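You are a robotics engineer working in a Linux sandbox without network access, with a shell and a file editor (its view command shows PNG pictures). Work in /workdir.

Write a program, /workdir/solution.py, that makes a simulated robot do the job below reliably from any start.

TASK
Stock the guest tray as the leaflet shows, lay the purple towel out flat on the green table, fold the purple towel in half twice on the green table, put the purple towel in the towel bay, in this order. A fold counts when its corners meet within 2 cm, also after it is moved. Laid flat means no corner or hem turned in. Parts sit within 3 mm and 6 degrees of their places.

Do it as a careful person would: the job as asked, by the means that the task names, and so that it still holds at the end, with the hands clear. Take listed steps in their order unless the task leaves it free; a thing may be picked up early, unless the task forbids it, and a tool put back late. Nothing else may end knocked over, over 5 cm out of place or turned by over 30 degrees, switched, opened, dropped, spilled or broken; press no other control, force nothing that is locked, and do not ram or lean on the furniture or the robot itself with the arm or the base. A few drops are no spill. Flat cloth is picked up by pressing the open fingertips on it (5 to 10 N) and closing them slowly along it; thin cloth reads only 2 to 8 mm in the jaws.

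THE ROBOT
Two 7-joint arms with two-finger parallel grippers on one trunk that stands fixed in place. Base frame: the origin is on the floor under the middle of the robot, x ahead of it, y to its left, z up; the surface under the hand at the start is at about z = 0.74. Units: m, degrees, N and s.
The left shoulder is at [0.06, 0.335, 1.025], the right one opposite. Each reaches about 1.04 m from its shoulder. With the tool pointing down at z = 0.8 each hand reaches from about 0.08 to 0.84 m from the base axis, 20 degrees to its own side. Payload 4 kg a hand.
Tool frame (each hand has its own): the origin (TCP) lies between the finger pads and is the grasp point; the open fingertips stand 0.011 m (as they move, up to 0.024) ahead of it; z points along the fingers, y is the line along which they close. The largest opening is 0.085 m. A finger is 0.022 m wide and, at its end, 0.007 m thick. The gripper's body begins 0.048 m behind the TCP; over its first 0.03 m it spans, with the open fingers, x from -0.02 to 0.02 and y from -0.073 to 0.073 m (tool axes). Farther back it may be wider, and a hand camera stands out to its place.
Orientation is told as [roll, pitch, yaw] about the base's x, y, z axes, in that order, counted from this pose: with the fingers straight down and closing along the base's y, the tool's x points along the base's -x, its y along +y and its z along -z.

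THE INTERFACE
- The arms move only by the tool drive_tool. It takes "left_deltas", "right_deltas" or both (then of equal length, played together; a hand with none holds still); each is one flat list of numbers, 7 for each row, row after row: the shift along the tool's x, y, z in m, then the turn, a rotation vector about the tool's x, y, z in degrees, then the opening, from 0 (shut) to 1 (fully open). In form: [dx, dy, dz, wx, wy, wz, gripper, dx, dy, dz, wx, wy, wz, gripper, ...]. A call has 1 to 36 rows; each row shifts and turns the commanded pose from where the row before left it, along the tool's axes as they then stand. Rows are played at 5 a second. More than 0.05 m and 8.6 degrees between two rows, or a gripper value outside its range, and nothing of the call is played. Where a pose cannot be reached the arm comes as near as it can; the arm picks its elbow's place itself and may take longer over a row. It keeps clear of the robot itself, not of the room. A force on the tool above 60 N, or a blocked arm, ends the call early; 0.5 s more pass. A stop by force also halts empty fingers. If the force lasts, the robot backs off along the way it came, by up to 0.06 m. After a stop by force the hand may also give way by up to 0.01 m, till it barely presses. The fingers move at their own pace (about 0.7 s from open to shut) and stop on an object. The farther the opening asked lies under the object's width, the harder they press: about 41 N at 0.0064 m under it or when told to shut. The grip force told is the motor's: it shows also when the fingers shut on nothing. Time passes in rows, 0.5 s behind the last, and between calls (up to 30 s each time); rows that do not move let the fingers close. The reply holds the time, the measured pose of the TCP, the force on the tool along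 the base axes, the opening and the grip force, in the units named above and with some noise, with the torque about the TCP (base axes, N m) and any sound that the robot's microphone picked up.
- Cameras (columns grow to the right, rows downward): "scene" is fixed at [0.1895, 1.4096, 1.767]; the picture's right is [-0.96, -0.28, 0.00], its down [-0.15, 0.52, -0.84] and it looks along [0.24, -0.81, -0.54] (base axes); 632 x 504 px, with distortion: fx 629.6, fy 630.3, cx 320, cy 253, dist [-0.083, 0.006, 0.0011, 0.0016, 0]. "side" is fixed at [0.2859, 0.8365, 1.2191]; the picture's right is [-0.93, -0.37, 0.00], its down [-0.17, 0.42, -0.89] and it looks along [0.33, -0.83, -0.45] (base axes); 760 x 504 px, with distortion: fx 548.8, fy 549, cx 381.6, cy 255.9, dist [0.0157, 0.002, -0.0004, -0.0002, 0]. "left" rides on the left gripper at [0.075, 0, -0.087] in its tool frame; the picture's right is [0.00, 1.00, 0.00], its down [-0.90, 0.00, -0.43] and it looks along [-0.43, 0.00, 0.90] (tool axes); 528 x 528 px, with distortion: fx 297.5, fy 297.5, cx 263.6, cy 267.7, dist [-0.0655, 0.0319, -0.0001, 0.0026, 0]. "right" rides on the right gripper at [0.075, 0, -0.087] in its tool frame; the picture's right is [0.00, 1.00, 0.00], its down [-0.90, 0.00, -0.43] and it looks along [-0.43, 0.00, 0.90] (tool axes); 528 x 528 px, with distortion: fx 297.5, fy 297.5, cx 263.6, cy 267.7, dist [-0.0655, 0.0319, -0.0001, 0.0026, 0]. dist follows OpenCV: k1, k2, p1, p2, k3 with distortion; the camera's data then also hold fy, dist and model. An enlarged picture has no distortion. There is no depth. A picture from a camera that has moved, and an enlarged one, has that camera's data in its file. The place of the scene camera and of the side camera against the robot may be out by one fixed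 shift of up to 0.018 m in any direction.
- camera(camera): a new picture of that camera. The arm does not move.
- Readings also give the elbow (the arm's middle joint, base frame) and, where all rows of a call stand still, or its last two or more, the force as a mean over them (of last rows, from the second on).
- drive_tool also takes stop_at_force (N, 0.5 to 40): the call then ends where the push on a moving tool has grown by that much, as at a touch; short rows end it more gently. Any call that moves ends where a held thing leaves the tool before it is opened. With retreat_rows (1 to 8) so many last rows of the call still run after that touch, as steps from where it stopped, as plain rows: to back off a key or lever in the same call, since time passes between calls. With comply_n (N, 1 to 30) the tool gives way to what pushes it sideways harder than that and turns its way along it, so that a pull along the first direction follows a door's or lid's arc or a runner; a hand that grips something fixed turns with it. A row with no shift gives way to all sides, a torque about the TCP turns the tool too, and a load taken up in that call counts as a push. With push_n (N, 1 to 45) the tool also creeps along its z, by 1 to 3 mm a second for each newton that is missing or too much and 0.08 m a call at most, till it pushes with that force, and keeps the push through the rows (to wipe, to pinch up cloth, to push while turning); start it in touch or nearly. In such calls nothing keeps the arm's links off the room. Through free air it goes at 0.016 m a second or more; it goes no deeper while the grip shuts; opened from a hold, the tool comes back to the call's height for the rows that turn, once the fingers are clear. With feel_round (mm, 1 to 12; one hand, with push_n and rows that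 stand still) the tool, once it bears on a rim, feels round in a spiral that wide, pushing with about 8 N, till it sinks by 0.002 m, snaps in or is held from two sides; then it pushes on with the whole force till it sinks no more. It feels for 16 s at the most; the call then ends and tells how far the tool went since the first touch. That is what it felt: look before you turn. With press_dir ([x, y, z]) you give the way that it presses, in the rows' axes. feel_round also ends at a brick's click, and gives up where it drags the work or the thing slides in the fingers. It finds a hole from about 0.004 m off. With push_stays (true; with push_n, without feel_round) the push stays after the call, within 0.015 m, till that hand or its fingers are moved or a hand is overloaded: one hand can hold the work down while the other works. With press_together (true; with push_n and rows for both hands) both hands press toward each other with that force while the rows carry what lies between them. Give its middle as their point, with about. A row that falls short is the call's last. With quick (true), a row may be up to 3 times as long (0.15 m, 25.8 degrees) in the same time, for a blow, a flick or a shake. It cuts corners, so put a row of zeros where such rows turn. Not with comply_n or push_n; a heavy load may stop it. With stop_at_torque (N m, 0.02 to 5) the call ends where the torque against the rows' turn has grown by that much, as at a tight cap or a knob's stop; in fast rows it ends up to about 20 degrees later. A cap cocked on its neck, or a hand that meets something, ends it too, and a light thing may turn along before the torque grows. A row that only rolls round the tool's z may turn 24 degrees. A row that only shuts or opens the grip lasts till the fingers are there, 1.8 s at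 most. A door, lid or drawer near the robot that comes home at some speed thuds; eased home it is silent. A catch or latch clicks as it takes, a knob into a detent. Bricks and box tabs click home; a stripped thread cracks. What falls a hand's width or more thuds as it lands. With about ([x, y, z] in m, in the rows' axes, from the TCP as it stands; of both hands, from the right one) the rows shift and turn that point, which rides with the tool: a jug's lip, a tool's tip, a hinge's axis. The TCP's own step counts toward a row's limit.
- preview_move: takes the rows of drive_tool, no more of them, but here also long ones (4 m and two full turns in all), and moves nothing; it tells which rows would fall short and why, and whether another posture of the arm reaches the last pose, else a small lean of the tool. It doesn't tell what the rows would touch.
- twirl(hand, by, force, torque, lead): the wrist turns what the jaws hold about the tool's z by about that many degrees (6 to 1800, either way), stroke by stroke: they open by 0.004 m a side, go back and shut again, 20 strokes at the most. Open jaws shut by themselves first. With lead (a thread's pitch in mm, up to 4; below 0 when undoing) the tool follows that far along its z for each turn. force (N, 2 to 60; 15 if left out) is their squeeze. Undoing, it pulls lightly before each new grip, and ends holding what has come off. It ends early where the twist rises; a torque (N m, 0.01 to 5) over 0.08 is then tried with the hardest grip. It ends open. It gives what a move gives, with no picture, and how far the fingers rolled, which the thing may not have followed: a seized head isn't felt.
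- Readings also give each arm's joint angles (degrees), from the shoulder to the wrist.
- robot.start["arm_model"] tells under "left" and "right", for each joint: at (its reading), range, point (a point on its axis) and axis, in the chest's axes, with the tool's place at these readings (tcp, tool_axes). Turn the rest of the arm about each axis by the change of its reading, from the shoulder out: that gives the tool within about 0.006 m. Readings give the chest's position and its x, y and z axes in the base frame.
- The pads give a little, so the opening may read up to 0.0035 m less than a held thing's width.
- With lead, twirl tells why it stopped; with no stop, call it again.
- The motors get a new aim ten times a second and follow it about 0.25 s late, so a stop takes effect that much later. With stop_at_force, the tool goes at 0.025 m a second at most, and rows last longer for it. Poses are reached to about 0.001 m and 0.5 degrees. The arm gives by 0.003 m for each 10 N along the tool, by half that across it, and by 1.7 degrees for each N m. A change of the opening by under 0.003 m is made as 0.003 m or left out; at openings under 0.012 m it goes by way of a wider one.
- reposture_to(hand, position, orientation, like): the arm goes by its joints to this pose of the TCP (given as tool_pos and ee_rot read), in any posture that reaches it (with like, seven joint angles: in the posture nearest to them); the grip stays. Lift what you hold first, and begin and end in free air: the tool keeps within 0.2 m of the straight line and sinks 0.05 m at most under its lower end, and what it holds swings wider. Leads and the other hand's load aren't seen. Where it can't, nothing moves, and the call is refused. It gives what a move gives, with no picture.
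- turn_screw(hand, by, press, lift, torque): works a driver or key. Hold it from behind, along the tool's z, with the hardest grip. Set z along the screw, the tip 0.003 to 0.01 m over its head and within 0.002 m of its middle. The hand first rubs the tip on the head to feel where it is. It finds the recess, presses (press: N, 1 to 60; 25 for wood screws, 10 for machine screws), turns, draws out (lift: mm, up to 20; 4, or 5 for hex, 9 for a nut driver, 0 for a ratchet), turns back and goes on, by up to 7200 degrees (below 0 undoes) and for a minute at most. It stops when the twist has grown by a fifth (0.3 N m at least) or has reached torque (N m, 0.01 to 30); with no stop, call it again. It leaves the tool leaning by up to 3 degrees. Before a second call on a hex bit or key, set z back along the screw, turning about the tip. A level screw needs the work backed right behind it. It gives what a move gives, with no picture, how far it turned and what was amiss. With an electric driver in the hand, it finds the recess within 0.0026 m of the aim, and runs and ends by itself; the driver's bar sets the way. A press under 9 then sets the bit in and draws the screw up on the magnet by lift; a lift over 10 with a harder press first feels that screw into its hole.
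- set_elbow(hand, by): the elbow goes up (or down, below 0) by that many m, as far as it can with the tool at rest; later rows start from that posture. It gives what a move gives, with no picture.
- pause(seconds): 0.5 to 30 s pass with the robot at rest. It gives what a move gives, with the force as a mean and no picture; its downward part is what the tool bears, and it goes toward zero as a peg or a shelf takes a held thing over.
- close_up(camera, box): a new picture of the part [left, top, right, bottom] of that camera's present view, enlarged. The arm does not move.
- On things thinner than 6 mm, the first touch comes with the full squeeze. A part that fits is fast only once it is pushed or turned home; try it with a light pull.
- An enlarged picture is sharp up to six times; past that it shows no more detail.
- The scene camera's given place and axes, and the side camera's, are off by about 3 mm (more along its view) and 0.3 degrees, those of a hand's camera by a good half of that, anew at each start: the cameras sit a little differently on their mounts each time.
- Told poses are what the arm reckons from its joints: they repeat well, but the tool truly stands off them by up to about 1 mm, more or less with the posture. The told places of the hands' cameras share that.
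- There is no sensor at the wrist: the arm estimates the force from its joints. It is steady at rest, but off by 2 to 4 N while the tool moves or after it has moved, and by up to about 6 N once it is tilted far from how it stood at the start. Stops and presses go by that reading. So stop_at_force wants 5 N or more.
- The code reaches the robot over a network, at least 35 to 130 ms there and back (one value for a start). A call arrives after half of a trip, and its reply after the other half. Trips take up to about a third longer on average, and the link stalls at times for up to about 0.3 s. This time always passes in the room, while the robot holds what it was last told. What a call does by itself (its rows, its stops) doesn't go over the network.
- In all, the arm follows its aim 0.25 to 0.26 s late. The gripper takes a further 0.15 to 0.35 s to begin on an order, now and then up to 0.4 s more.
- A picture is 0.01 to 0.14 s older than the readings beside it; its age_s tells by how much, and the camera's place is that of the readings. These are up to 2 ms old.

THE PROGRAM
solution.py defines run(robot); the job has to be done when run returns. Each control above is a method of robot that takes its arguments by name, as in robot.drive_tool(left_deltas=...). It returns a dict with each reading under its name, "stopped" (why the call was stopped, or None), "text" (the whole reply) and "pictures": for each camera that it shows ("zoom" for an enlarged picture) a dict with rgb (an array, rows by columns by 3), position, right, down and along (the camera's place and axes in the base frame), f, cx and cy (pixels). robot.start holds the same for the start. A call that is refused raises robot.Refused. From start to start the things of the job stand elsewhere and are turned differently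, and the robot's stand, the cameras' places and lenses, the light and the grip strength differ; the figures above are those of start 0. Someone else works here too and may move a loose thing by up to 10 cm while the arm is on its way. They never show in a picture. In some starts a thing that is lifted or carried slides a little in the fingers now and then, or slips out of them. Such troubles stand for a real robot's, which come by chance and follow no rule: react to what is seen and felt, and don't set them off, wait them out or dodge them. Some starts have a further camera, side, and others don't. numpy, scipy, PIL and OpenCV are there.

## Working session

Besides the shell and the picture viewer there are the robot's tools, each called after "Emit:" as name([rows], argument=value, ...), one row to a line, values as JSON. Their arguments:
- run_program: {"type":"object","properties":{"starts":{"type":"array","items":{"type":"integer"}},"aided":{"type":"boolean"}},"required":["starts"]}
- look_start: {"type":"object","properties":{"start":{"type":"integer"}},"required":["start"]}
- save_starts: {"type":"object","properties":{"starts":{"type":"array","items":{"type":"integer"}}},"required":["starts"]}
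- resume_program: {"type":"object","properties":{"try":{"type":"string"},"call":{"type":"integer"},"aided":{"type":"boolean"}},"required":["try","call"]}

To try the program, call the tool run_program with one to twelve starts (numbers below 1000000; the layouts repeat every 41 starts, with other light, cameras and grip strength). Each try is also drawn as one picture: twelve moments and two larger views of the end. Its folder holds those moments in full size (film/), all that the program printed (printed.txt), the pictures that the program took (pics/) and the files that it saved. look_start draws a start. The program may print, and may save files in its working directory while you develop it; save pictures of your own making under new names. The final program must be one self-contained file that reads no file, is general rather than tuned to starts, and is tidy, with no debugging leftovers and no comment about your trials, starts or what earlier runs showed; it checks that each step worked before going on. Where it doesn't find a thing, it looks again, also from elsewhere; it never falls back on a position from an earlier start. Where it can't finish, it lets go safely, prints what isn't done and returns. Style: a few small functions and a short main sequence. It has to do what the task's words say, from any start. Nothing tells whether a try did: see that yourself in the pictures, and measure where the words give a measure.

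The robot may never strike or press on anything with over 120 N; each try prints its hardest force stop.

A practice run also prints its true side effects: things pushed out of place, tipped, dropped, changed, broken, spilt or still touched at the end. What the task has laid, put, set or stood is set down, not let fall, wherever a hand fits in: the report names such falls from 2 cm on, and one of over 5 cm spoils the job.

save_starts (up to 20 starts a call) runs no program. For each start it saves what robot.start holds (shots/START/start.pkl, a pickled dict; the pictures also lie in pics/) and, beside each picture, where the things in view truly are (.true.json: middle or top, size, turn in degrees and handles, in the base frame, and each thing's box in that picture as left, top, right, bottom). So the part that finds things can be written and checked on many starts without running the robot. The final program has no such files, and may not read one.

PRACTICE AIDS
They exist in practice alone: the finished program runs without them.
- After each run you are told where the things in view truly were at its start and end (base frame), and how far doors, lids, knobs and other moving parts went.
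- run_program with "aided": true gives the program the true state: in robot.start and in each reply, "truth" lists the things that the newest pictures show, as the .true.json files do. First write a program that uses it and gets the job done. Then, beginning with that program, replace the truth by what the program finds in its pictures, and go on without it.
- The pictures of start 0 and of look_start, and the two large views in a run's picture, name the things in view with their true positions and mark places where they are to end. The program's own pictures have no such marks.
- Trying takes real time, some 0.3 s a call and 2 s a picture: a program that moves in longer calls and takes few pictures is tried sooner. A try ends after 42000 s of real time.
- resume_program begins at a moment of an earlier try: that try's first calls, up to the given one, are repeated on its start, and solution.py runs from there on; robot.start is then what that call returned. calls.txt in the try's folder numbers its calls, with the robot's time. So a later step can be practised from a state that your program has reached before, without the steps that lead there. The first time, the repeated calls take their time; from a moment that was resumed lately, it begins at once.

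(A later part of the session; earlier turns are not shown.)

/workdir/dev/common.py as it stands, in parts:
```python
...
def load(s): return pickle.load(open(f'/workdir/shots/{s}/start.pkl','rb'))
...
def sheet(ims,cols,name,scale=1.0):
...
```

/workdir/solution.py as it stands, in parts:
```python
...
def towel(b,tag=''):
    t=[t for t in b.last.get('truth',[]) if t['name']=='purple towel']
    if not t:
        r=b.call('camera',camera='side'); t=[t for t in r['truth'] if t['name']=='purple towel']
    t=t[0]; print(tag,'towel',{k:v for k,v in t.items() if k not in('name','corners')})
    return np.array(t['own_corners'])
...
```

```bash
cd /workdir; mkdir -p src; cat > src/a_geometry.py <<'E'
"""Stock the guest tray, then flatten, fold and stow the towel.

The left hand fetches each part to a free spot of the table, and the right hand seats it in the
tray. Everything is located by fitting shape models to the pictures of the hand cameras.
Units are metres, degrees and newtons; poses are 4 x 4 matrices in the base frame.
"""
import itertools
from dataclasses import dataclass, field

import cv2
import numpy as np
from scipy import ndimage
from scipy.spatial.transform import Rotation

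X, Y, Z = np.eye(3)
TABLE = 0.74
JAWS = 0.085
DOWN = np.diag([-1.0, 1.0, -1.0])


class Trouble(Exception):
    """A step did not work out; the scene has to be looked at again."""


# ---------------------------------------------------------------- geometry

def unit(v):
    return v / np.maximum(np.linalg.norm(v, axis=-1, keepdims=True), 1e-12)


def flat(v):
    return np.asarray(v, float) * (1, 1, 0)


def distance(a, b):
    return float(np.linalg.norm(np.asarray(a) - b))


def heading(v):
    return np.degrees(np.arctan2(v[1], v[0]))


def angle_between(a, b):
    return np.degrees(np.arccos(np.clip(unit(a) @ unit(b), -1, 1)))


def turn(axis, degrees=1.0):
    return Rotation.from_rotvec(np.asarray(axis, float) * degrees, degrees=True).as_matrix()


def rotvec(rotation):
    return Rotation.from_matrix(rotation).as_rotvec(degrees=True)


def pose(position=(0, 0, 0), rotation=np.eye(3)):
    result = np.eye(4)
    result[:3, :3], result[:3, 3] = rotation, position
    return result


def place(frame, points):
    return np.asarray(points) @ frame[:3, :3].T + frame[:3, 3]


def moved(frame, shift):
    return pose(shift) @ frame


def inverse(frame):
    return np.linalg.inv(frame)


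def swing(start, end):
    """The shortest rotation, as a vector in degrees, that takes one direction to another."""
    return unit(np.cross(start, end)) * angle_between(start, end)


def tool_pose(position, yaw, lean=(0, 0, 0)):
    return pose(position, turn(lean) @ turn(Z, yaw) @ DOWN)


def yaw_and_lean(tool):
    lean = swing(-Z, tool[:3, 2])
    return heading(turn(lean).T @ tool[:3, :3] @ -X), lean

E
cat > src/b_motion.py <<'E'

# ---------------------------------------------------------------- moving the arms

UPPER_ARM, FOREARM, WRIST_TO_TOOL = 0.421, 0.314, 0.3095


def tip_ahead(width):
    """How far the fingertips stand ahead of the tool point at this opening."""
    return 0.024 - 0.013 * (width / JAWS) ** 2


class Hand:
    """One arm: the pose that it was last sent to, and the rows that wait to be played."""

    def __init__(self, arms, name, side):
        self.arms, self.name, self.side = arms, name, side
        self.shoulder = np.array([0.06, 0.335 * side, 1.025])
        self.opening = min(self.reading('width'), JAWS)
        self.rows = []
        self.load = None
        self.aim = self.measured()
        self.yaw = self.unwound(self.aim)

    def reading(self, what):
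        return self.arms.latest[f'{self.name}_{what}']

    def measured(self):
        rotation = Rotation.from_euler('xyz', self.reading('ee_rot'), degrees=True).as_matrix()
        return pose(self.reading('tool_pos'), rotation @ DOWN)

    def bearing(self, tool):
        return heading(tool[:3, 3] - WRIST_TO_TOOL * tool[:3, 2] - self.shoulder)

    def winding(self, tool):
        """The wrist's turn from its middle position; it has more room on the positive side."""
        outward = -self.side * (yaw_and_lean(tool)[0] - self.bearing(tool) - 180)
        return (outward + 160) % 360 - 160

    def unwound(self, tool):
        """The yaw of a pose, counted so that the wrist gets there without passing its stop."""
        return self.bearing(tool) + 180 - self.side * self.winding(tool)

    def reaches(self, tool):
        arm = tool[:3, 3] - WRIST_TO_TOOL * tool[:3, 2] - self.shoulder
        span = np.linalg.norm(arm)
        if not 0.3 < span < 0.715 or np.linalg.norm(flat(arm)) < 0.15:
            return False
        along = (span ** 2 + UPPER_ARM ** 2 - FOREARM ** 2) / (2 * span)
        above = unit(Z - unit(arm) * unit(arm)[2])
        elbow = unit(arm) * along + above * np.sqrt(UPPER_ARM ** 2 - along ** 2)
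        return 12 < angle_between(arm - elbow, tool[:3, 2]) < 112 and -150 < self.winding(tool) < 192

    def path(self, start, yaw, goal, stride):
        """Evenly spaced poses from start (at this unwound yaw) to goal, and the yaw at the end."""
        end = self.unwound(goal)
        if abs((end - yaw + 180) % 360 - 180) < 8:
            end = yaw + (end - yaw + 180) % 360 - 180
        lean, last_lean = yaw_and_lean(start)[1], yaw_and_lean(goal)[1]
        turning = np.hypot(end - yaw, distance(lean, last_lean)) * 1.06
        count = int(max(1, np.ceil(distance(start[:3, 3], goal[:3, 3]) / stride), np.ceil(turning / 8)))
        return [tool_pose(start[:3, 3] + (goal[:3, 3] - start[:3, 3]) * t, yaw + (end - yaw) * t,
                          lean + (last_lean - lean) * t) for t in np.arange(1, count + 1) / count], end

    def step(self, goal, opening=None):
        """Queue one row."""
        change = inverse(self.aim) @ goal
        self.opening = self.opening if opening is None else float(np.clip(opening, 0, JAWS))
        self.rows.append([*change[:3, 3], *rotvec(change[:3, :3]), self.opening / JAWS])
        self.aim = goal

    def go(self, goal, opening=None, stride=0.045):
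        """Queue a straight move."""
        poses, self.yaw = self.path(self.aim, self.yaw, goal, stride)
        for each in poses:
            self.step(each, opening)
        return self

    def shift(self, by, opening=None, stride=0.045):
        return self.go(moved(self.aim, by), opening, stride)

    def resume(self):
        """Carry on from where the arm really is."""
        self.rows, self.aim = [], self.measured()
        self.yaw += (yaw_and_lean(self.aim)[0] - self.yaw + 180) % 360 - 180
        self.yaw = self.unwound(self.aim) if abs(self.winding(self.aim) - 20) < 165 else self.yaw

    def play(self, **options):
        return self.arms.play(**options)


class Arms:
    """Plays the queued rows of both hands together and keeps the newest readings."""

    def __init__(self, robot):
        self.robot, self.latest = robot, robot.start
        self.left, self.right = self.hands = Hand(self, 'left', 1), Hand(self, 'right', -1)

    def call(self, control, **arguments):
        try:
            reply = getattr(self.robot, control)(**arguments)
        except self.robot.Refused as refusal:
            for hand in self.hands:
                hand.resume()
            raise Trouble(f'{control} was refused: {refusal}') from refusal
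        self.latest = reply if 'left_tool_pos' in reply else self.latest
        return reply

    def play(self, **options):
        """Run the queued rows. With options the tool may feel its way; tells why it stopped."""
        movers = [hand for hand in self.hands if hand.rows]
        stopped = None
        while not stopped and any(hand.rows for hand in movers):
            count = min(36, max(len(hand.rows) for hand in movers))
            deltas = {}
            for hand in movers:
                rows = (hand.rows + [[0] * 6 + [hand.opening / JAWS]] * count)[:count]
                deltas[f'{hand.name}_deltas'] = [float(value) for row in rows for value in row]
                hand.rows = hand.rows[count:]
            stopped = self.call('drive_tool', **deltas, **options)['stopped']
        for hand in movers:
            error = inverse(hand.aim) @ hand.measured()
            if not options and (np.linalg.norm(error[:3, 3]) > 0.008 or np.linalg.norm(rotvec(error[:3, :3])) > 4):
                stopped = stopped or f'the {hand.name} hand fell short'
        if stopped or 'push_n' in options:
            for hand in movers:
                hand.resume()
        if stopped and not options:
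            raise Trouble(stopped)
        return stopped

E
cat > dev/s1.py <<'E'

import pickle, time
def run(robot):
    t0=time.time()
    a=Arms(robot); out=[]
    for L,R in [(((0.52,0.19,1.10),0),((0.52,-0.19,1.10),0)),(((0.40,0.40,1.10),15),((0.50,-0.52,1.10),-25))]:
        a.left.go(tool_pose(*L),JAWS); a.right.go(tool_pose(*R),JAWS)
        try: a.play()
        except Trouble as e: print('TROUBLE',e,a.latest['text'])
        for h in a.hands:
            r=a.call('camera',camera=h.name); p=dict(r['pictures'][h.name]); p.update(hand=h.name,tool=h.measured(),width=h.reading('width'),truth=r.get('truth')); out.append(p)
    print(a.latest['clock'],a.left.reading('joint angles'),a.right.reading('joint angles'),'real',round(t0%10000),round(time.time()%10000))
    pickle.dump(out,open('survey.pkl','wb'))
E
cat src/a_geometry.py src/b_motion.py dev/s1.py > solution.py; python3 -c "
import sys; sys.path.insert(0,'dev')
from common import *
s=load(0); print([j['range'] for j in s['arm_model']['left']['joints']] if 'joints' in s['arm_model']['left'] else s['arm_model']['left'])
import solution"
```

```text
{'at': [-4.83, 27.86, -37.64, 76.56, 16.83, 81.04, 147.89], 'range': [[-175.0, 175.0], [-126.0, 126.0], [-175.0, 175.0], [2.0, 145.0], [-175.0, 175.0], [-117.0, 117.0], [-175.0, 175.0]], 'point': [[0.06, 0.33, -0.1284], [0.0595, 0.3354, 0.0], [0.157, 0.35, 0.186], [0.2519, 0.353, 0.3738], [0.4233, 0.2381, 0.3434], [0.5119, 0.1823, 0.3271], [0.512, 0.1821, 0.1596]], 'axis': [[0.0, 0.0, -1.0], [-0.0842, 0.9964, 0.0], [0.4657, 0.0394, 0.8841], [0.4713, 0.8345, -0.2854], [0.8367, -0.5254, -0.1544], [0.5318, 0.8468, 0.0006], [0.0015, -0.0002, -1.0]], 'slides': [False, False, False, False, False, False, False], 'tcp': [0.5122, 0.1821, 0.0176], 'tool_axes': [[-1.0, 0.0004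, -0.0015], [0.0004, 1.0, -0.0002], [0.0015, -0.0002, -1.0]]}
```

Emit:
run_program(starts=[1,3,11,13,15,24,26,30,36,39], aided=true)

```text
start 1: the program ran to its end; ended at 5 s after 6 calls; force stops 0; side effects: none; picture: runs/013_start1/film.png
truly, at the start (base frame, m): guest tray middle [0.641, -0.495, 0.753], turned 103.0 degrees; green rinsing cup middle [0.298, 0.28, 0.781], turned -123.0 degrees; green cup lid middle [0.416, 0.291, 0.761], turned -88.0 degrees; shampoo bottle middle [0.59, 0.182, 0.79], turned -88.0 degrees; body wash bottle middle [0.52, 0.179, 0.79], turned -88.0 degrees; white soap dish middle [0.368, 0.175, 0.756], turned 95.0 degrees; yellow soap bar middle [0.44, 0.192, 0.759], turned -88.0 degrees; toothbrush box middle [0.591, 0.317, 0.827], turned -88.0 degrees; toothbrush box middle [0.593, 0.257, 0.827], turned -88.0 degrees; purple towel middle [0.511, -0.099, 0.754], its own corners [[0.647, 0.015, 0.743], [0.403, 0.078, 0.744], [0.388, -0.213, 0.743], [0.583, -0.277, 0.758]], 63% lying open; green table top [0.67, -0.1, 0.74], turned -90.0 degrees; towel bay top [0.709, -0.48, 0.745], turned 103.0 degrees; grey parts board middle [0.473, 0.238, 0.753], turned -88.0 degrees
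truly, at the end (base frame, m): guest tray middle [0.641, -0.495, 0.753], turned 103.0 degrees; green rinsing cup middle [0.298, 0.28, 0.781], turned -123.0 degrees; green cup lid middle [0.416, 0.291, 0.761], turned -88.0 degrees; shampoo bottle middle [0.59, 0.182, 0.79], turned -88.0 degrees; body wash bottle middle [0.52, 0.179, 0.79], turned -88.0 degrees; white soap dish middle [0.368, 0.175, 0.756], turned 95.0 degrees; yellow soap bar middle [0.44, 0.192, 0.759], turned -88.0 degrees; toothbrush box middle [0.591, 0.317, 0.827], turned -88.0 degrees; toothbrush box middle [0.593, 0.257, 0.827], turned -88.0 degrees; purple towel middle [0.511, -0.099, 0.754], its own corners [[0.647, 0.015, 0.743], [0.403, 0.078, 0.744], [0.388, -0.213, 0.743], [0.583, -0.277, 0.758]], 63% lying open; green table top [0.67, -0.1, 0.74], turned -90.0 degrees; towel bay top [0.709, -0.48, 0.745], turned 103.0 degrees; grey parts board middle [0.473, 0.238, 0.753], turned -88.0 degrees
5.2 [-29.1, 5.3, -19.0, 91.5, 1.6, 83.3, 175.1] [-57.3, 38.3, -72.5, 65.9, 36.6, 98.5, 150.5] real 6979 6999

start 3: the program ran to its end; ended at 5 s after 6 calls; force stops 0; side effects: none; picture: runs/013_start3/film.png
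truly, at the start (base frame, m): guest tray middle [0.574, -0.545, 0.753], turned -109.0 degrees; green rinsing cup middle [0.505, 0.255, 0.784], turned -90.0 degrees; green cup lid middle [0.304, 0.27, 0.758], turned 15.0 degrees; shampoo bottle middle [0.585, 0.14, 0.79], turned -90.0 degrees; body wash bottle middle [0.515, 0.14, 0.79], turned -90.0 degrees; white soap dish middle [0.3, 0.095, 0.754], turned 1.0 degrees; yellow soap bar middle [0.435, 0.155, 0.759], turned -90.0 degrees; toothbrush box middle [0.59, 0.275, 0.827], turned -90.0 degrees; toothbrush box middle [0.59, 0.215, 0.827], turned -90.0 degrees; purple towel middle [0.488, -0.156, 0.754], its own corners [[0.626, -0.046, 0.743], [0.385, 0.024, 0.744], [0.362, -0.267, 0.743], [0.555, -0.336, 0.758]], 62% lying open; green table top [0.67, -0.15, 0.74], turned -90.0 degrees; towel bay top [0.507, -0.522, 0.745], turned -109.0 degrees; grey parts board middle [0.47, 0.2, 0.753], turned -90.0 degrees; leaflet middle [0.837, -0.137, 0.873], turned -91.0 degrees
truly, at the end (base frame, m): guest tray middle [0.574, -0.545, 0.753], turned -109.0 degrees; green rinsing cup middle [0.505, 0.255, 0.784], turned -90.0 degrees; green cup lid middle [0.304, 0.27, 0.758], turned 15.0 degrees; shampoo bottle middle [0.585, 0.14, 0.79], turned -90.0 degrees; body wash bottle middle [0.515, 0.14, 0.79], turned -90.0 degrees; white soap dish middle [0.3, 0.095, 0.754], turned 1.0 degrees; yellow soap bar middle [0.435, 0.155, 0.759], turned -90.0 degrees; toothbrush box middle [0.59, 0.275, 0.827], turned -90.0 degrees; toothbrush box middle [0.59, 0.215, 0.827], turned -90.0 degrees; purple towel middle [0.488, -0.156, 0.754], its own corners [[0.626, -0.046, 0.743], [0.385, 0.024, 0.744], [0.362, -0.267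, 0.743], [0.555, -0.336, 0.758]], 62% lying open; green table top [0.67, -0.15, 0.74], turned -90.0 degrees; towel bay top [0.507, -0.522, 0.745], turned -109.0 degrees; grey parts board middle [0.47, 0.2, 0.753], turned -90.0 degrees
5.0 [-32.9, 5.8, -23.7, 91.0, 2.4, 83.7, 174.1] [-57.7, 40.2, -76.7, 65.8, 39.7, 100.1, 148.5] real 6979 6999

start 11: the program ran to its end; ended at 4 s after 6 calls; force stops 0; side effects: none; picture: runs/013_start11/film.png
truly, at the start (base frame, m): guest tray middle [0.508, -0.523, 0.753], turned -51.0 degrees; green rinsing cup middle [0.511, 0.314, 0.784], turned -91.0 degrees; green cup lid middle [0.421, 0.315, 0.761], turned -91.0 degrees; shampoo bottle middle [0.283, 0.321, 0.755], turned -89.0 degrees; body wash bottle middle [0.519, 0.199, 0.79], turned -91.0 degrees; white soap dish middle [0.327, 0.177, 0.756], turned -108.0 degrees; yellow soap bar middle [0.44, 0.215, 0.759], turned -91.0 degrees; toothbrush box middle [0.596, 0.333, 0.827], turned -91.0 degrees; toothbrush box middle [0.595, 0.273, 0.827], turned -91.0 degrees; purple towel middle [0.489, -0.127, 0.754], its own corners [[0.636, -0.029, 0.743], [0.401, 0.061, 0.744], [0.355, -0.228, 0.743], [0.541, -0.312, 0.758]], 63% lying open; green table top [0.67, -0.1, 0.74], turned -90.0 degrees; towel bay top [0.453, -0.567, 0.745], turned -51.0 degrees; grey parts board middle [0.475, 0.259, 0.753], turned -91.0 degrees; leaflet middle [0.841, -0.031, 0.873], turned -98.0 degrees
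truly, at the end (base frame, m): guest tray middle [0.508, -0.523, 0.753], turned -51.0 degrees; green rinsing cup middle [0.511, 0.314, 0.784], turned -91.0 degrees; green cup lid middle [0.421, 0.315, 0.761], turned -91.0 degrees; shampoo bottle middle [0.283, 0.321, 0.755], turned -89.0 degrees; body wash bottle middle [0.519, 0.199, 0.79], turned -91.0 degrees; white soap dish middle [0.327, 0.177, 0.756], turned -108.0 degrees; yellow soap bar middle [0.44, 0.215, 0.759], turned -91.0 degrees; toothbrush box middle [0.596, 0.333, 0.827], turned -91.0 degrees; toothbrush box middle [0.595, 0.273, 0.827], turned -91.0 degrees; purple towel middle [0.489, -0.127, 0.754], its own corners [[0.636, -0.029, 0.743], [0.401, 0.061, 0.744], [0.355, -0.228, 0.743], [0.541, -0.312, 0.758]], 63% lying open; green table top [0.67, -0.1, 0.74], turned -90.0 degrees; towel bay top [0.453, -0.567, 0.745], turned -51.0 degrees; grey parts board middle [0.475, 0.259, 0.753], turned -91.0 degrees
4.1 [-18.6, 5.2, -7.8, 91.1, 0.9, 84.0, 175.8] [-58.1, 41.5, -79.0, 65.6, 41.1, 101.1, 147.4] real 6978 6994

start 13: the program ran to its end; ended at 4 s after 6 calls; force stops 0; side effects: none; picture: runs/013_start13/film.png
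truly, at the start (base frame, m): guest tray middle [0.686, -0.429, 0.753], turned 78.0 degrees; green rinsing cup middle [0.351, 0.398, 0.782], turned 171.0 degrees; green cup lid middle [0.462, 0.383, 0.761], turned -93.0 degrees; shampoo bottle middle [0.688, 0.241, 0.783], turned 0.0 degrees; body wash bottle middle [0.556, 0.263, 0.79], turned -93.0 degrees; white soap dish middle [0.371, 0.283, 0.756], turned -18.0 degrees; yellow soap bar middle [0.477, 0.282, 0.759], turned -93.0 degrees; toothbrush box middle [0.638, 0.394, 0.827], turned -93.0 degrees; toothbrush box middle [0.635, 0.334, 0.827], turned -93.0 degrees; purple towel middle [0.582, -0.002, 0.754], its own corners [[0.696, 0.133, 0.743], [0.446, 0.155, 0.744], [0.48, -0.135, 0.743], [0.682, -0.166, 0.758]], 62% lying open; green table top [0.72, 0.0, 0.74], turned -90.0 degrees; towel bay top [0.755, -0.443, 0.745], turned 78.0 degrees; grey parts board middle [0.514, 0.325, 0.753], turned -93.0 degrees; leaflet middle [0.867, 0.029, 0.873], turned -77.0 degrees
truly, at the end (base frame, m): guest tray middle [0.686, -0.429, 0.753], turned 78.0 degrees; green rinsing cup middle [0.351, 0.398, 0.782], turned 171.0 degrees; green cup lid middle [0.462, 0.383, 0.761], turned -93.0 degrees; shampoo bottle middle [0.688, 0.241, 0.783], turned 0.0 degrees; body wash bottle middle [0.556, 0.263, 0.79], turned -93.0 degrees; white soap dish middle [0.371, 0.283, 0.756], turned -18.0 degrees; yellow soap bar middle [0.477, 0.282, 0.759], turned -93.0 degrees; toothbrush box middle [0.638, 0.394, 0.827], turned -93.0 degrees; toothbrush box middle [0.635, 0.334, 0.827], turned -93.0 degrees; purple towel middle [0.582, -0.002, 0.754], its own corners [[0.696, 0.133, 0.743], [0.446, 0.155, 0.744], [0.48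, -0.135, 0.743], [0.682, -0.166, 0.758]], 62% lying open; green table top [0.72, 0.0, 0.74], turned -90.0 degrees; towel bay top [0.755, -0.443, 0.745], turned 78.0 degrees; grey parts board middle [0.514, 0.325, 0.753], turned -93.0 degrees
3.6 [-38.0, 6.1, -29.5, 90.8, 3.0, 83.7, 173.3] [-47.6, 28.9, -43.6, 65.9, 19.3, 92.3, 163.3] real 6979 6996

start 15: the program ran to its end; ended at 14 s after 7 calls; force stops 0; side effects: none; picture: runs/013_start15/film.png
truly, at the start (base frame, m): guest tray middle [0.744, -0.578, 0.753], turned 39.0 degrees; green rinsing cup middle [0.608, 0.287, 0.784], turned -90.0 degrees; green cup lid middle [0.518, 0.288, 0.761], turned -90.0 degrees; shampoo bottle middle [0.687, 0.171, 0.79], turned -90.0 degrees; body wash bottle middle [0.617, 0.172, 0.79], turned -90.0 degrees; white soap dish middle [0.407, 0.177, 0.754], turned 158.0 degrees; yellow soap bar middle [0.432, 0.306, 0.759], turned -104.0 degrees; toothbrush box middle [0.693, 0.306, 0.827], turned -90.0 degrees; toothbrush box middle [0.692, 0.246, 0.827], turned -90.0 degrees; purple towel middle [0.582, -0.121, 0.754], its own corners [[0.709, 0.002, 0.743], [0.462, 0.048, 0.744], [0.468, -0.244, 0.743], [0.666, -0.294, 0.758]], 62% lying open; green table top [0.77, -0.1, 0.74], turned -90.0 degrees; towel bay top [0.788, -0.633, 0.745], turned 39.0 degrees
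truly, at the end (base frame, m): guest tray middle [0.744, -0.578, 0.753], turned 39.0 degrees; green rinsing cup middle [0.608, 0.287, 0.784], turned -90.0 degrees; green cup lid middle [0.518, 0.288, 0.761], turned -90.0 degrees; shampoo bottle middle [0.687, 0.171, 0.79], turned -90.0 degrees; body wash bottle middle [0.617, 0.172, 0.79], turned -90.0 degrees; white soap dish middle [0.407, 0.177, 0.754], turned 158.0 degrees; yellow soap bar middle [0.432, 0.306, 0.759], turned -104.0 degrees; toothbrush box middle [0.693, 0.306, 0.827], turned -90.0 degrees; toothbrush box middle [0.692, 0.246, 0.827], turned -90.0 degrees; purple towel middle [0.582, -0.121, 0.754], its own corners [[0.709, 0.002, 0.743], [0.462, 0.048, 0.744], [0.468, -0.244, 0.743], [0.666, -0.294, 0.758]], 62% lying open; green table top [0.77, -0.1, 0.74], turned -90.0 degrees; towel bay top [0.788, -0.633, 0.745], turned 39.0 degrees; grey parts board middle [0.572, 0.232, 0.753], turned -90.0 degrees
14.2 [-24.7, 5.2, -14.1, 91.4, 1.0, 83.5, 175.4] [-56.8, 37.6, -70.7, 65.8, 35.4, 98.0, 151.4] real 7079 7123

start 24: the program ran to its end; ended at 5 s after 6 calls; force stops 0; side effects: none; picture: runs/013_start24/film.png
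truly, at the start (base frame, m): guest tray middle [0.671, -0.319, 0.753], turned -96.0 degrees; green rinsing cup middle [0.656, 0.382, 0.784], turned -88.0 degrees; green cup lid middle [0.566, 0.379, 0.761], turned -88.0 degrees; shampoo bottle middle [0.74, 0.269, 0.79], turned -88.0 degrees; body wash bottle middle [0.67, 0.267, 0.79], turned -88.0 degrees; white soap dish middle [0.454, 0.365, 0.754], turned 130.0 degrees; yellow soap bar middle [0.487, 0.259, 0.759], turned 75.0 degrees; toothbrush box middle [0.741, 0.404, 0.827], turned -88.0 degrees; toothbrush box middle [0.742, 0.344, 0.827], turned -88.0 degrees; purple towel middle [0.626, 0.012, 0.754], its own corners [[0.787, 0.085, 0.743], [0.571, 0.213, 0.744], [0.476, -0.063, 0.743], [0.645, -0.178, 0.758]], 63% lying open; green table top [0.82, 0.0, 0.74], turned -90.0 degrees; towel bay top [0.601, -0.311, 0.745], turned -96.0 degrees; grey parts board middle [0.623, 0.326, 0.753], turned -88.0 degrees
truly, at the end (base frame, m): guest tray middle [0.671, -0.319, 0.753], turned -96.0 degrees; green rinsing cup middle [0.656, 0.382, 0.784], turned -88.0 degrees; green cup lid middle [0.566, 0.379, 0.761], turned -88.0 degrees; shampoo bottle middle [0.74, 0.269, 0.79], turned -88.0 degrees; body wash bottle middle [0.67, 0.267, 0.79], turned -88.0 degrees; white soap dish middle [0.454, 0.365, 0.754], turned 130.0 degrees; yellow soap bar middle [0.487, 0.259, 0.759], turned 75.0 degrees; toothbrush box middle [0.741, 0.404, 0.827], turned -88.0 degrees; toothbrush box middle [0.742, 0.344, 0.827], turned -88.0 degrees; purple towel middle [0.626, 0.012, 0.754], its own corners [[0.787, 0.085, 0.743], [0.571, 0.213, 0.744], [0.476, -0.063, 0.743], [0.645, -0.178, 0.758]], 63% lying open;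 green table top [0.82, 0.0, 0.74], turned -90.0 degrees; towel bay top [0.601, -0.311, 0.745], turned -96.0 degrees; grey parts board middle [0.623, 0.326, 0.753], turned -88.0 degrees
4.5 [-23.0, 5.2, -12.5, 91.1, 1.2, 83.9, 175.4] [-43.5, 26.6, -35.3, 66.7, 15.1, 90.7, 166.6] real 6978 6997

start 26: the program ran to its end; ended at 6 s after 6 calls; force stops 0; side effects: none; picture: runs/013_start26/film.png
truly, at the start (base frame, m): guest tray middle [0.502, -0.534, 0.753], turned -32.0 degrees; green rinsing cup middle [0.453, 0.31, 0.784], turned -90.0 degrees; green cup lid middle [0.363, 0.311, 0.761], turned -90.0 degrees; shampoo bottle middle [0.532, 0.194, 0.79], turned -90.0 degrees; body wash bottle middle [0.462, 0.195, 0.79], turned -90.0 degrees; white soap dish middle [0.27, 0.297, 0.756], turned 31.0 degrees; yellow soap bar middle [0.301, 0.146, 0.758], turned -143.0 degrees; toothbrush box middle [0.538, 0.329, 0.827], turned -90.0 degrees; toothbrush box middle [0.538, 0.269, 0.827], turned -90.0 degrees; purple towel middle [0.475, -0.119, 0.754], its own corners [[0.584, 0.02, 0.743], [0.333, 0.032, 0.744], [0.378, -0.256, 0.743], [0.581, -0.279, 0.758]], 63% lying open; green table top [0.62, -0.1, 0.74], turned -90.0 degrees; towel bay top [0.465, -0.593, 0.745], turned -32.0 degrees; grey parts board middle [0.418, 0.255, 0.753], turned -90.0 degrees
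truly, at the end (base frame, m): guest tray middle [0.502, -0.534, 0.753], turned -32.0 degrees; green rinsing cup middle [0.453, 0.31, 0.784], turned -90.0 degrees; green cup lid middle [0.363, 0.311, 0.761], turned -90.0 degrees; shampoo bottle middle [0.532, 0.194, 0.79], turned -90.0 degrees; body wash bottle middle [0.462, 0.195, 0.79], turned -90.0 degrees; white soap dish middle [0.27, 0.297, 0.756], turned 31.0 degrees; yellow soap bar middle [0.301, 0.146, 0.758], turned -143.0 degrees; toothbrush box middle [0.538, 0.329, 0.827], turned -90.0 degrees; toothbrush box middle [0.538, 0.269, 0.827], turned -90.0 degrees; purple towel middle [0.475, -0.119, 0.754], its own corners [[0.584, 0.02, 0.743], [0.333, 0.032, 0.744], [0.378, -0.256, 0.743], [0.581, -0.279, 0.758]], 63% lying open; green table top [0.62, -0.1, 0.74], turned -90.0 degrees; towel bay top [0.465, -0.593, 0.745], turned -32.0 degrees; grey parts board middle [0.418, 0.255, 0.753], turned -90.0 degrees
5.3 [-29.9, 5.5, -20.0, 91.1, 1.8, 83.7, 174.9] [117.3, -41.8, 96.3, 68.8, 42.5, 101.7, 146.6] real 6969 6989

start 30: the program ran to its end; ended at 4 s after 6 calls; force stops 0; side effects: none; picture: runs/013_start30/film.png
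truly, at the start (base frame, m): guest tray middle [0.641, -0.502, 0.753], turned -55.0 degrees; green rinsing cup middle [0.6, 0.342, 0.784], turned -94.0 degrees; green cup lid middle [0.51, 0.348, 0.761], turned -94.0 degrees; shampoo bottle middle [0.427, 0.355, 0.79], turned -4.0 degrees; body wash bottle middle [0.449, 0.44, 0.755], turned -3.0 degrees; white soap dish middle [0.417, 0.264, 0.756], turned 71.0 degrees; yellow soap bar middle [0.523, 0.247, 0.759], turned -94.0 degrees; toothbrush box middle [0.686, 0.356, 0.827], turned -94.0 degrees; toothbrush box middle [0.682, 0.296, 0.827], turned -94.0 degrees; purple towel middle [0.569, -0.049, 0.754], its own corners [[0.7, 0.069, 0.743], [0.455, 0.125, 0.744], [0.45, -0.167, 0.743], [0.646, -0.225, 0.758]], 62% lying open; green table top [0.77, -0.05, 0.74], turned -90.0 degrees; towel bay top [0.584, -0.542, 0.745], turned -55.0 degrees; grey parts board middle [0.561, 0.289, 0.753], turned -94.0 degrees
truly, at the end (base frame, m): guest tray middle [0.641, -0.502, 0.753], turned -55.0 degrees; green rinsing cup middle [0.6, 0.342, 0.784], turned -94.0 degrees; green cup lid middle [0.51, 0.348, 0.761], turned -94.0 degrees; shampoo bottle middle [0.427, 0.355, 0.79], turned -4.0 degrees; body wash bottle middle [0.449, 0.44, 0.755], turned -3.0 degrees; white soap dish middle [0.417, 0.264, 0.756], turned 71.0 degrees; yellow soap bar middle [0.523, 0.247, 0.759], turned -94.0 degrees; toothbrush box middle [0.686, 0.356, 0.827], turned -94.0 degrees; toothbrush box middle [0.682, 0.296, 0.827], turned -94.0 degrees; purple towel middle [0.569, -0.049, 0.754], its own corners [[0.7, 0.069, 0.743], [0.455, 0.125, 0.744], [0.45, -0.167, 0.743], [0.646, -0.225, 0.758]], 62% lying open; green table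 top [0.77, -0.05, 0.74], turned -90.0 degrees; towel bay top [0.584, -0.542, 0.745], turned -55.0 degrees; grey parts board middle [0.561, 0.289, 0.753], turned -94.0 degrees
3.5 [-28.9, 5.4, -19.0, 91.2, 1.7, 83.7, 174.7] [-57.5, 40.0, -75.8, 65.5, 39.2, 100.2, 149.1] real 7067 7079

start 36: the program ran to its end; ended at 6 s after 6 calls; force stops 0; side effects: none; picture: runs/013_start36/film.png
truly, at the start (base frame, m): guest tray middle [0.67, -0.578, 0.753], turned -52.0 degrees; green rinsing cup middle [0.617, 0.264, 0.784], turned -93.0 degrees; green cup lid middle [0.418, 0.284, 0.758], turned 28.0 degrees; shampoo bottle middle [0.691, 0.144, 0.79], turned -93.0 degrees; body wash bottle middle [0.621, 0.148, 0.79], turned -93.0 degrees; white soap dish middle [0.462, 0.172, 0.756], turned -93.0 degrees; yellow soap bar middle [0.542, 0.167, 0.759], turned -93.0 degrees; toothbrush box middle [0.703, 0.279, 0.827], turned -93.0 degrees; toothbrush box middle [0.7, 0.219, 0.827], turned -93.0 degrees; purple towel middle [0.633, -0.105, 0.754], its own corners [[0.745, 0.032, 0.743], [0.494, 0.049, 0.744], [0.533, -0.24, 0.743], [0.736, -0.267, 0.758]], 63% lying open; green table top [0.77, -0.1, 0.74], turned -90.0 degrees; towel bay top [0.615, -0.621, 0.745], turned -52.0 degrees; grey parts board middle [0.579, 0.21, 0.753], turned -93.0 degrees
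truly, at the end (base frame, m): guest tray middle [0.67, -0.578, 0.753], turned -52.0 degrees; green rinsing cup middle [0.617, 0.264, 0.784], turned -93.0 degrees; green cup lid middle [0.418, 0.284, 0.758], turned 28.0 degrees; shampoo bottle middle [0.691, 0.144, 0.79], turned -93.0 degrees; body wash bottle middle [0.621, 0.148, 0.79], turned -93.0 degrees; white soap dish middle [0.462, 0.172, 0.756], turned -93.0 degrees; yellow soap bar middle [0.542, 0.167, 0.759], turned -93.0 degrees; toothbrush box middle [0.703, 0.279, 0.827], turned -93.0 degrees; toothbrush box middle [0.7, 0.219, 0.827], turned -93.0 degrees; purple towel middle [0.633, -0.105, 0.754], its own corners [[0.745, 0.032, 0.743], [0.494, 0.049, 0.744], [0.533, -0.24, 0.743], [0.736, -0.267, 0.758]], 63% lying open; green table top [0.77, -0.1, 0.74], turned -90.0 degrees; towel bay top [0.615, -0.621, 0.745], turned -52.0 degrees; grey parts board middle [0.579, 0.21, 0.753], turned -93.0 degrees
5.5 [-22.0, 5.0, -11.2, 91.4, 0.9, 83.5, 175.6] [10.8, 31.4, 64.0, 68.5, -27.8, 95.9, -158.6] real 7072 7090

start 39: the program ran to its end; ended at 6 s after 6 calls; force stops 0; side effects: none; picture: runs/013_start39/film.png
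truly, at the start (base frame, m): guest tray middle [0.629, -0.362, 0.753], turned 89.0 degrees; green rinsing cup middle [0.456, 0.401, 0.784], turned -92.0 degrees; green cup lid middle [0.298, 0.457, 0.76], turned 54.0 degrees; shampoo bottle middle [0.532, 0.284, 0.79], turned -92.0 degrees; body wash bottle middle [0.462, 0.286, 0.79], turned -92.0 degrees; white soap dish middle [0.272, 0.253, 0.756], turned 164.0 degrees; yellow soap bar middle [0.383, 0.303, 0.759], turned -92.0 degrees; toothbrush box middle [0.541, 0.418, 0.827], turned -92.0 degrees; toothbrush box middle [0.539, 0.358, 0.827], turned -92.0 degrees; purple towel middle [0.508, 0.014, 0.754], its own corners [[0.625, 0.146, 0.743], [0.376, 0.174, 0.744], [0.403, -0.117, 0.743], [0.604, -0.152, 0.758]], 62% lying open; green table top [0.62, 0.0, 0.74], turned -90.0 degrees; towel bay top [0.699, -0.363, 0.745], turned 89.0 degrees; grey parts board middle [0.419, 0.347, 0.753], turned -92.0 degrees; leaflet middle [0.797, 0.042, 0.873], turned -80.0 degrees
truly, at the end (base frame, m): guest tray middle [0.629, -0.362, 0.753], turned 89.0 degrees; green rinsing cup middle [0.456, 0.401, 0.784], turned -92.0 degrees; green cup lid middle [0.298, 0.457, 0.76], turned 54.0 degrees; shampoo bottle middle [0.532, 0.284, 0.79], turned -92.0 degrees; body wash bottle middle [0.462, 0.286, 0.79], turned -92.0 degrees; white soap dish middle [0.272, 0.253, 0.756], turned 164.0 degrees; yellow soap bar middle [0.383, 0.303, 0.759], turned -92.0 degrees; toothbrush box middle [0.541, 0.418, 0.827], turned -92.0 degrees; toothbrush box middle [0.539, 0.358, 0.827], turned -92.0 degrees; purple towel middle [0.508, 0.014, 0.754], its own corners [[0.625, 0.146, 0.743], [0.376, 0.174, 0.744], [0.403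, -0.117, 0.743], [0.604, -0.152, 0.758]], 62% lying open; green table top [0.62, 0.0, 0.74], turned -90.0 degrees; towel bay top [0.699, -0.363, 0.745], turned 89.0 degrees; grey parts board middle [0.419, 0.347, 0.753], turned -92.0 degrees
5.5 [58.6, 17.9, 93.6, 93.3, -17.9, 87.7, -159.1] [-45.3, 27.5, -38.4, 66.4, 16.4, 91.3, 165.7] real 7073 7090
```

```bash
cd /workdir; ls runs | tail -12
```

```text
011_start0
012_start0
013_start1
013_start11
013_start13
013_start15
013_start24
013_start26
013_start3
013_start30
013_start36
013_start39
```

```bash
cd /workdir; python3 - <<'E'
import sys; sys.path.insert(0,'dev')
from common import *
np.set_printoptions(precision=0,suppress=True,linewidth=200)
for s in list(range(0,52)):
    d=load(s)
    l,r=np.array(d['left_joint angles']),np.array(d['right_joint angles'])
    if s<6 or l[6]<100 or r[6]<100 or l[1]<0 or r[1]<0: print(s,l,np.round(d['left_tool_pos'],2).tolist(),r,np.round(d['right_tool_pos'],2).tolist())
E
cat runs/013_start15/calls.txt | cut -c1-200
```

```text
0 [ -5.  28. -38.  77.  17.  81. 148.] [0.51, 0.18, 1.04] [-14.  31. -50.  82.  24.  78. 142.] [0.51, -0.19, 1.02]
1 [  8.  20. -30.  77.  10.  86. 142.] [0.44, 0.12, 1.09] [-44.  32. -83.  86.  32.  90. 143.] [0.46, -0.3, 1.08]
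2 [  2.  23. -39.  84.  14.  78. 138.] [0.44, 0.12, 1.04] [  37.   21.   62.   95.  -19.   75. -152.] [0.46, -0.38, 1.02]
3 [ 14.  36. -30.  59.  17.  88. 140.] [0.54, 0.07, 1.05] [-44.  37. -85.  90.  36.  87. 138.] [0.46, -0.29, 1.05]
4 [  0.  17. -34.  84.  10.  82. 146.] [0.43, 0.15, 1.08] [-30.  22. -71.  88.  21.  85. 138.] [0.42, -0.2, 1.08]
5 [ -8.  31. -44.  82.  22.  76. 143.] [0.51, 0.18, 1.0] [-23.  28. -56.  84.  23.  80. 146.] [0.49, -0.24, 1.04]
9 [  9.  34. -30.  72.  16.  78. 142.] [0.53, 0.11, 1.0] [  38.   21.   62.   86.  -18.   84. -156.] [0.48, -0.36, 1.07]
10 [  4.  34. -35.  75.  19.  77. 142.] [0.53, 0.12, 1.0] [118. -37.  77.  92.  37.  96. 140.] [0.42, -0.34, 1.09]
14 [ -50.   24.   -4.   82.    2.   75. -134.] [0.38, 0.68, 1.02] [-13.  29. -50.  77.  22.  83. 145.] [0.51, -0.2, 1.05]
15 [ -18.   24.   28.   76.  -11.   83. -135.] [0.45, 0.6, 1.06] [-36.  34. -77.  84.  33.  88. 140.] [0.47, -0.27, 1.06]
17 [ 17.  21. -21.  80.   8.  80. 143.] [0.45, 0.1, 1.06] [  30.   24.   54.   85.  -20.   81. -155.] [0.5, -0.37, 1.05]
23 [  30.   28.   49.   85.  -21.   77. -158.] [0.52, 0.34, 1.01] [-13.  33. -51.  84.  26.  76. 140.] [0.51, -0.19, 1.0]
26 [  7.  21. -31.  84.  11.  78. 141.] [0.44, 0.12, 1.05] [121. -35.  82.  91.  35.  94. 141.] [0.43, -0.33, 1.09]
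31 [ -40.   23.   16.   80.   -6.   78. -124.] [0.36, 0.69, 1.03] [  4.  34. -35.  76.  19.  76. 142.] [0.53, -0.13, 0.99]
36 [ 19.  23. -23.  72.   9.  87. 140.] [0.45, 0.07, 1.09] [  27.   31.   53.   80.  -25.   81. -154.] [0.54, -0.37, 1.02]
39 [  27.   31.   46.   83.  -22.   75. -160.] [0.55, 0.33, 0.99] [ -9.  31. -46.  80.  22.  78. 143.] [0.51, -0.18, 1.02]
44 [ 17.  22. -22.  76.   8.  84. 142.] [0.45, 0.09, 1.07] [  46.   23.   73.   94.  -22.   80. -151.] [0.46, -0.36, 1.04]
50 [ -17.   24.   28.   80.  -11.   79. -135.] [0.45, 0.6, 1.04] [-52.  34. -90.  89.  34.  91. 142.] [0.44, -0.32, 1.08]
51 [ 16.  22. -22.  78.   8.  82. 142.] [0.45, 0.09, 1.06] [  39.   25.   65.   93.  -23.   77. -150.] [0.48, -0.37, 1.02]
1 2.7 s drive_tool
2 2.8 s camera
3 2.9 s camera
4 10.8 s drive_tool
5 14.2 s drive_tool
6 14.3 s camera
7 14.4 s camera
```

```bash
cd /workdir; python3 - <<'E'
import sys; sys.path.insert(0,'dev')
from common import *
ims=[]
for s in (11,):
    for p in pickle.load(open(f'runs/013_start{s}/survey.pkl','rb')): ims.append(p['rgb'])
sheet(ims,2,'view/a.png')
d=pickle.load(open('runs/012_start0/e8.pkl','rb')); print(list(d)); print([k for k in d['hand_a']])
d=pickle.load(open('runs/005_start0/e1.pkl','rb')); print([(p['hand'],round(p['f']),np.round(p['position'],2).tolist()) for p in d])
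E
```

```text
['hand_a', 'hand_b', 'hand_c', 'green cup lid top', 'green cup lid held', 'green cup lid side', 'yellow soap bar top', 'yellow soap bar held', 'yellow soap bar side', 'green rinsing cup top', 'green rinsing cup held', 'green rinsing cup side', 'body wash bottle top', 'body wash bottle held', 'body wash bottle side', 'white soap dish top', 'white soap dish held', 'white soap dish side']
['position', 'right', 'down', 'along', 'f', 'cx', 'cy', 'age_s', 'rgb', 'pose']
[('right', 298, [0.52, -0.33, 1.01]), ('right', 460, [0.52, -0.33, 1.01]), ('left', 298, [0.4, 0.33, 1.07]), ('right', 298, [0.56, -0.29, 1.01]), ('right', 460, [0.56, -0.29, 1.01]), ('left', 298, [0.52, 0.22, 1.07]), ('right', 298, [0.59, -0.33, 1.01]), ('right', 460, [0.59, -0.33, 1.01]), ('left', 298, [0.55, 0.33, 1.07]), ('right', 298, [0.56, -0.36, 1.01]), ('right', 460, [0.56, -0.36, 1.01]), ('left', 298, [0.52, 0.45, 1.07]), ('right', 298, [0.56, -0.36, 1.01]), ('right', 298, [0.56, -0.36, 1.01]), ('right', 298, [0.56, -0.36, 1.01]), ('right', 298, [0.56, -0.36, 1.01])]
```

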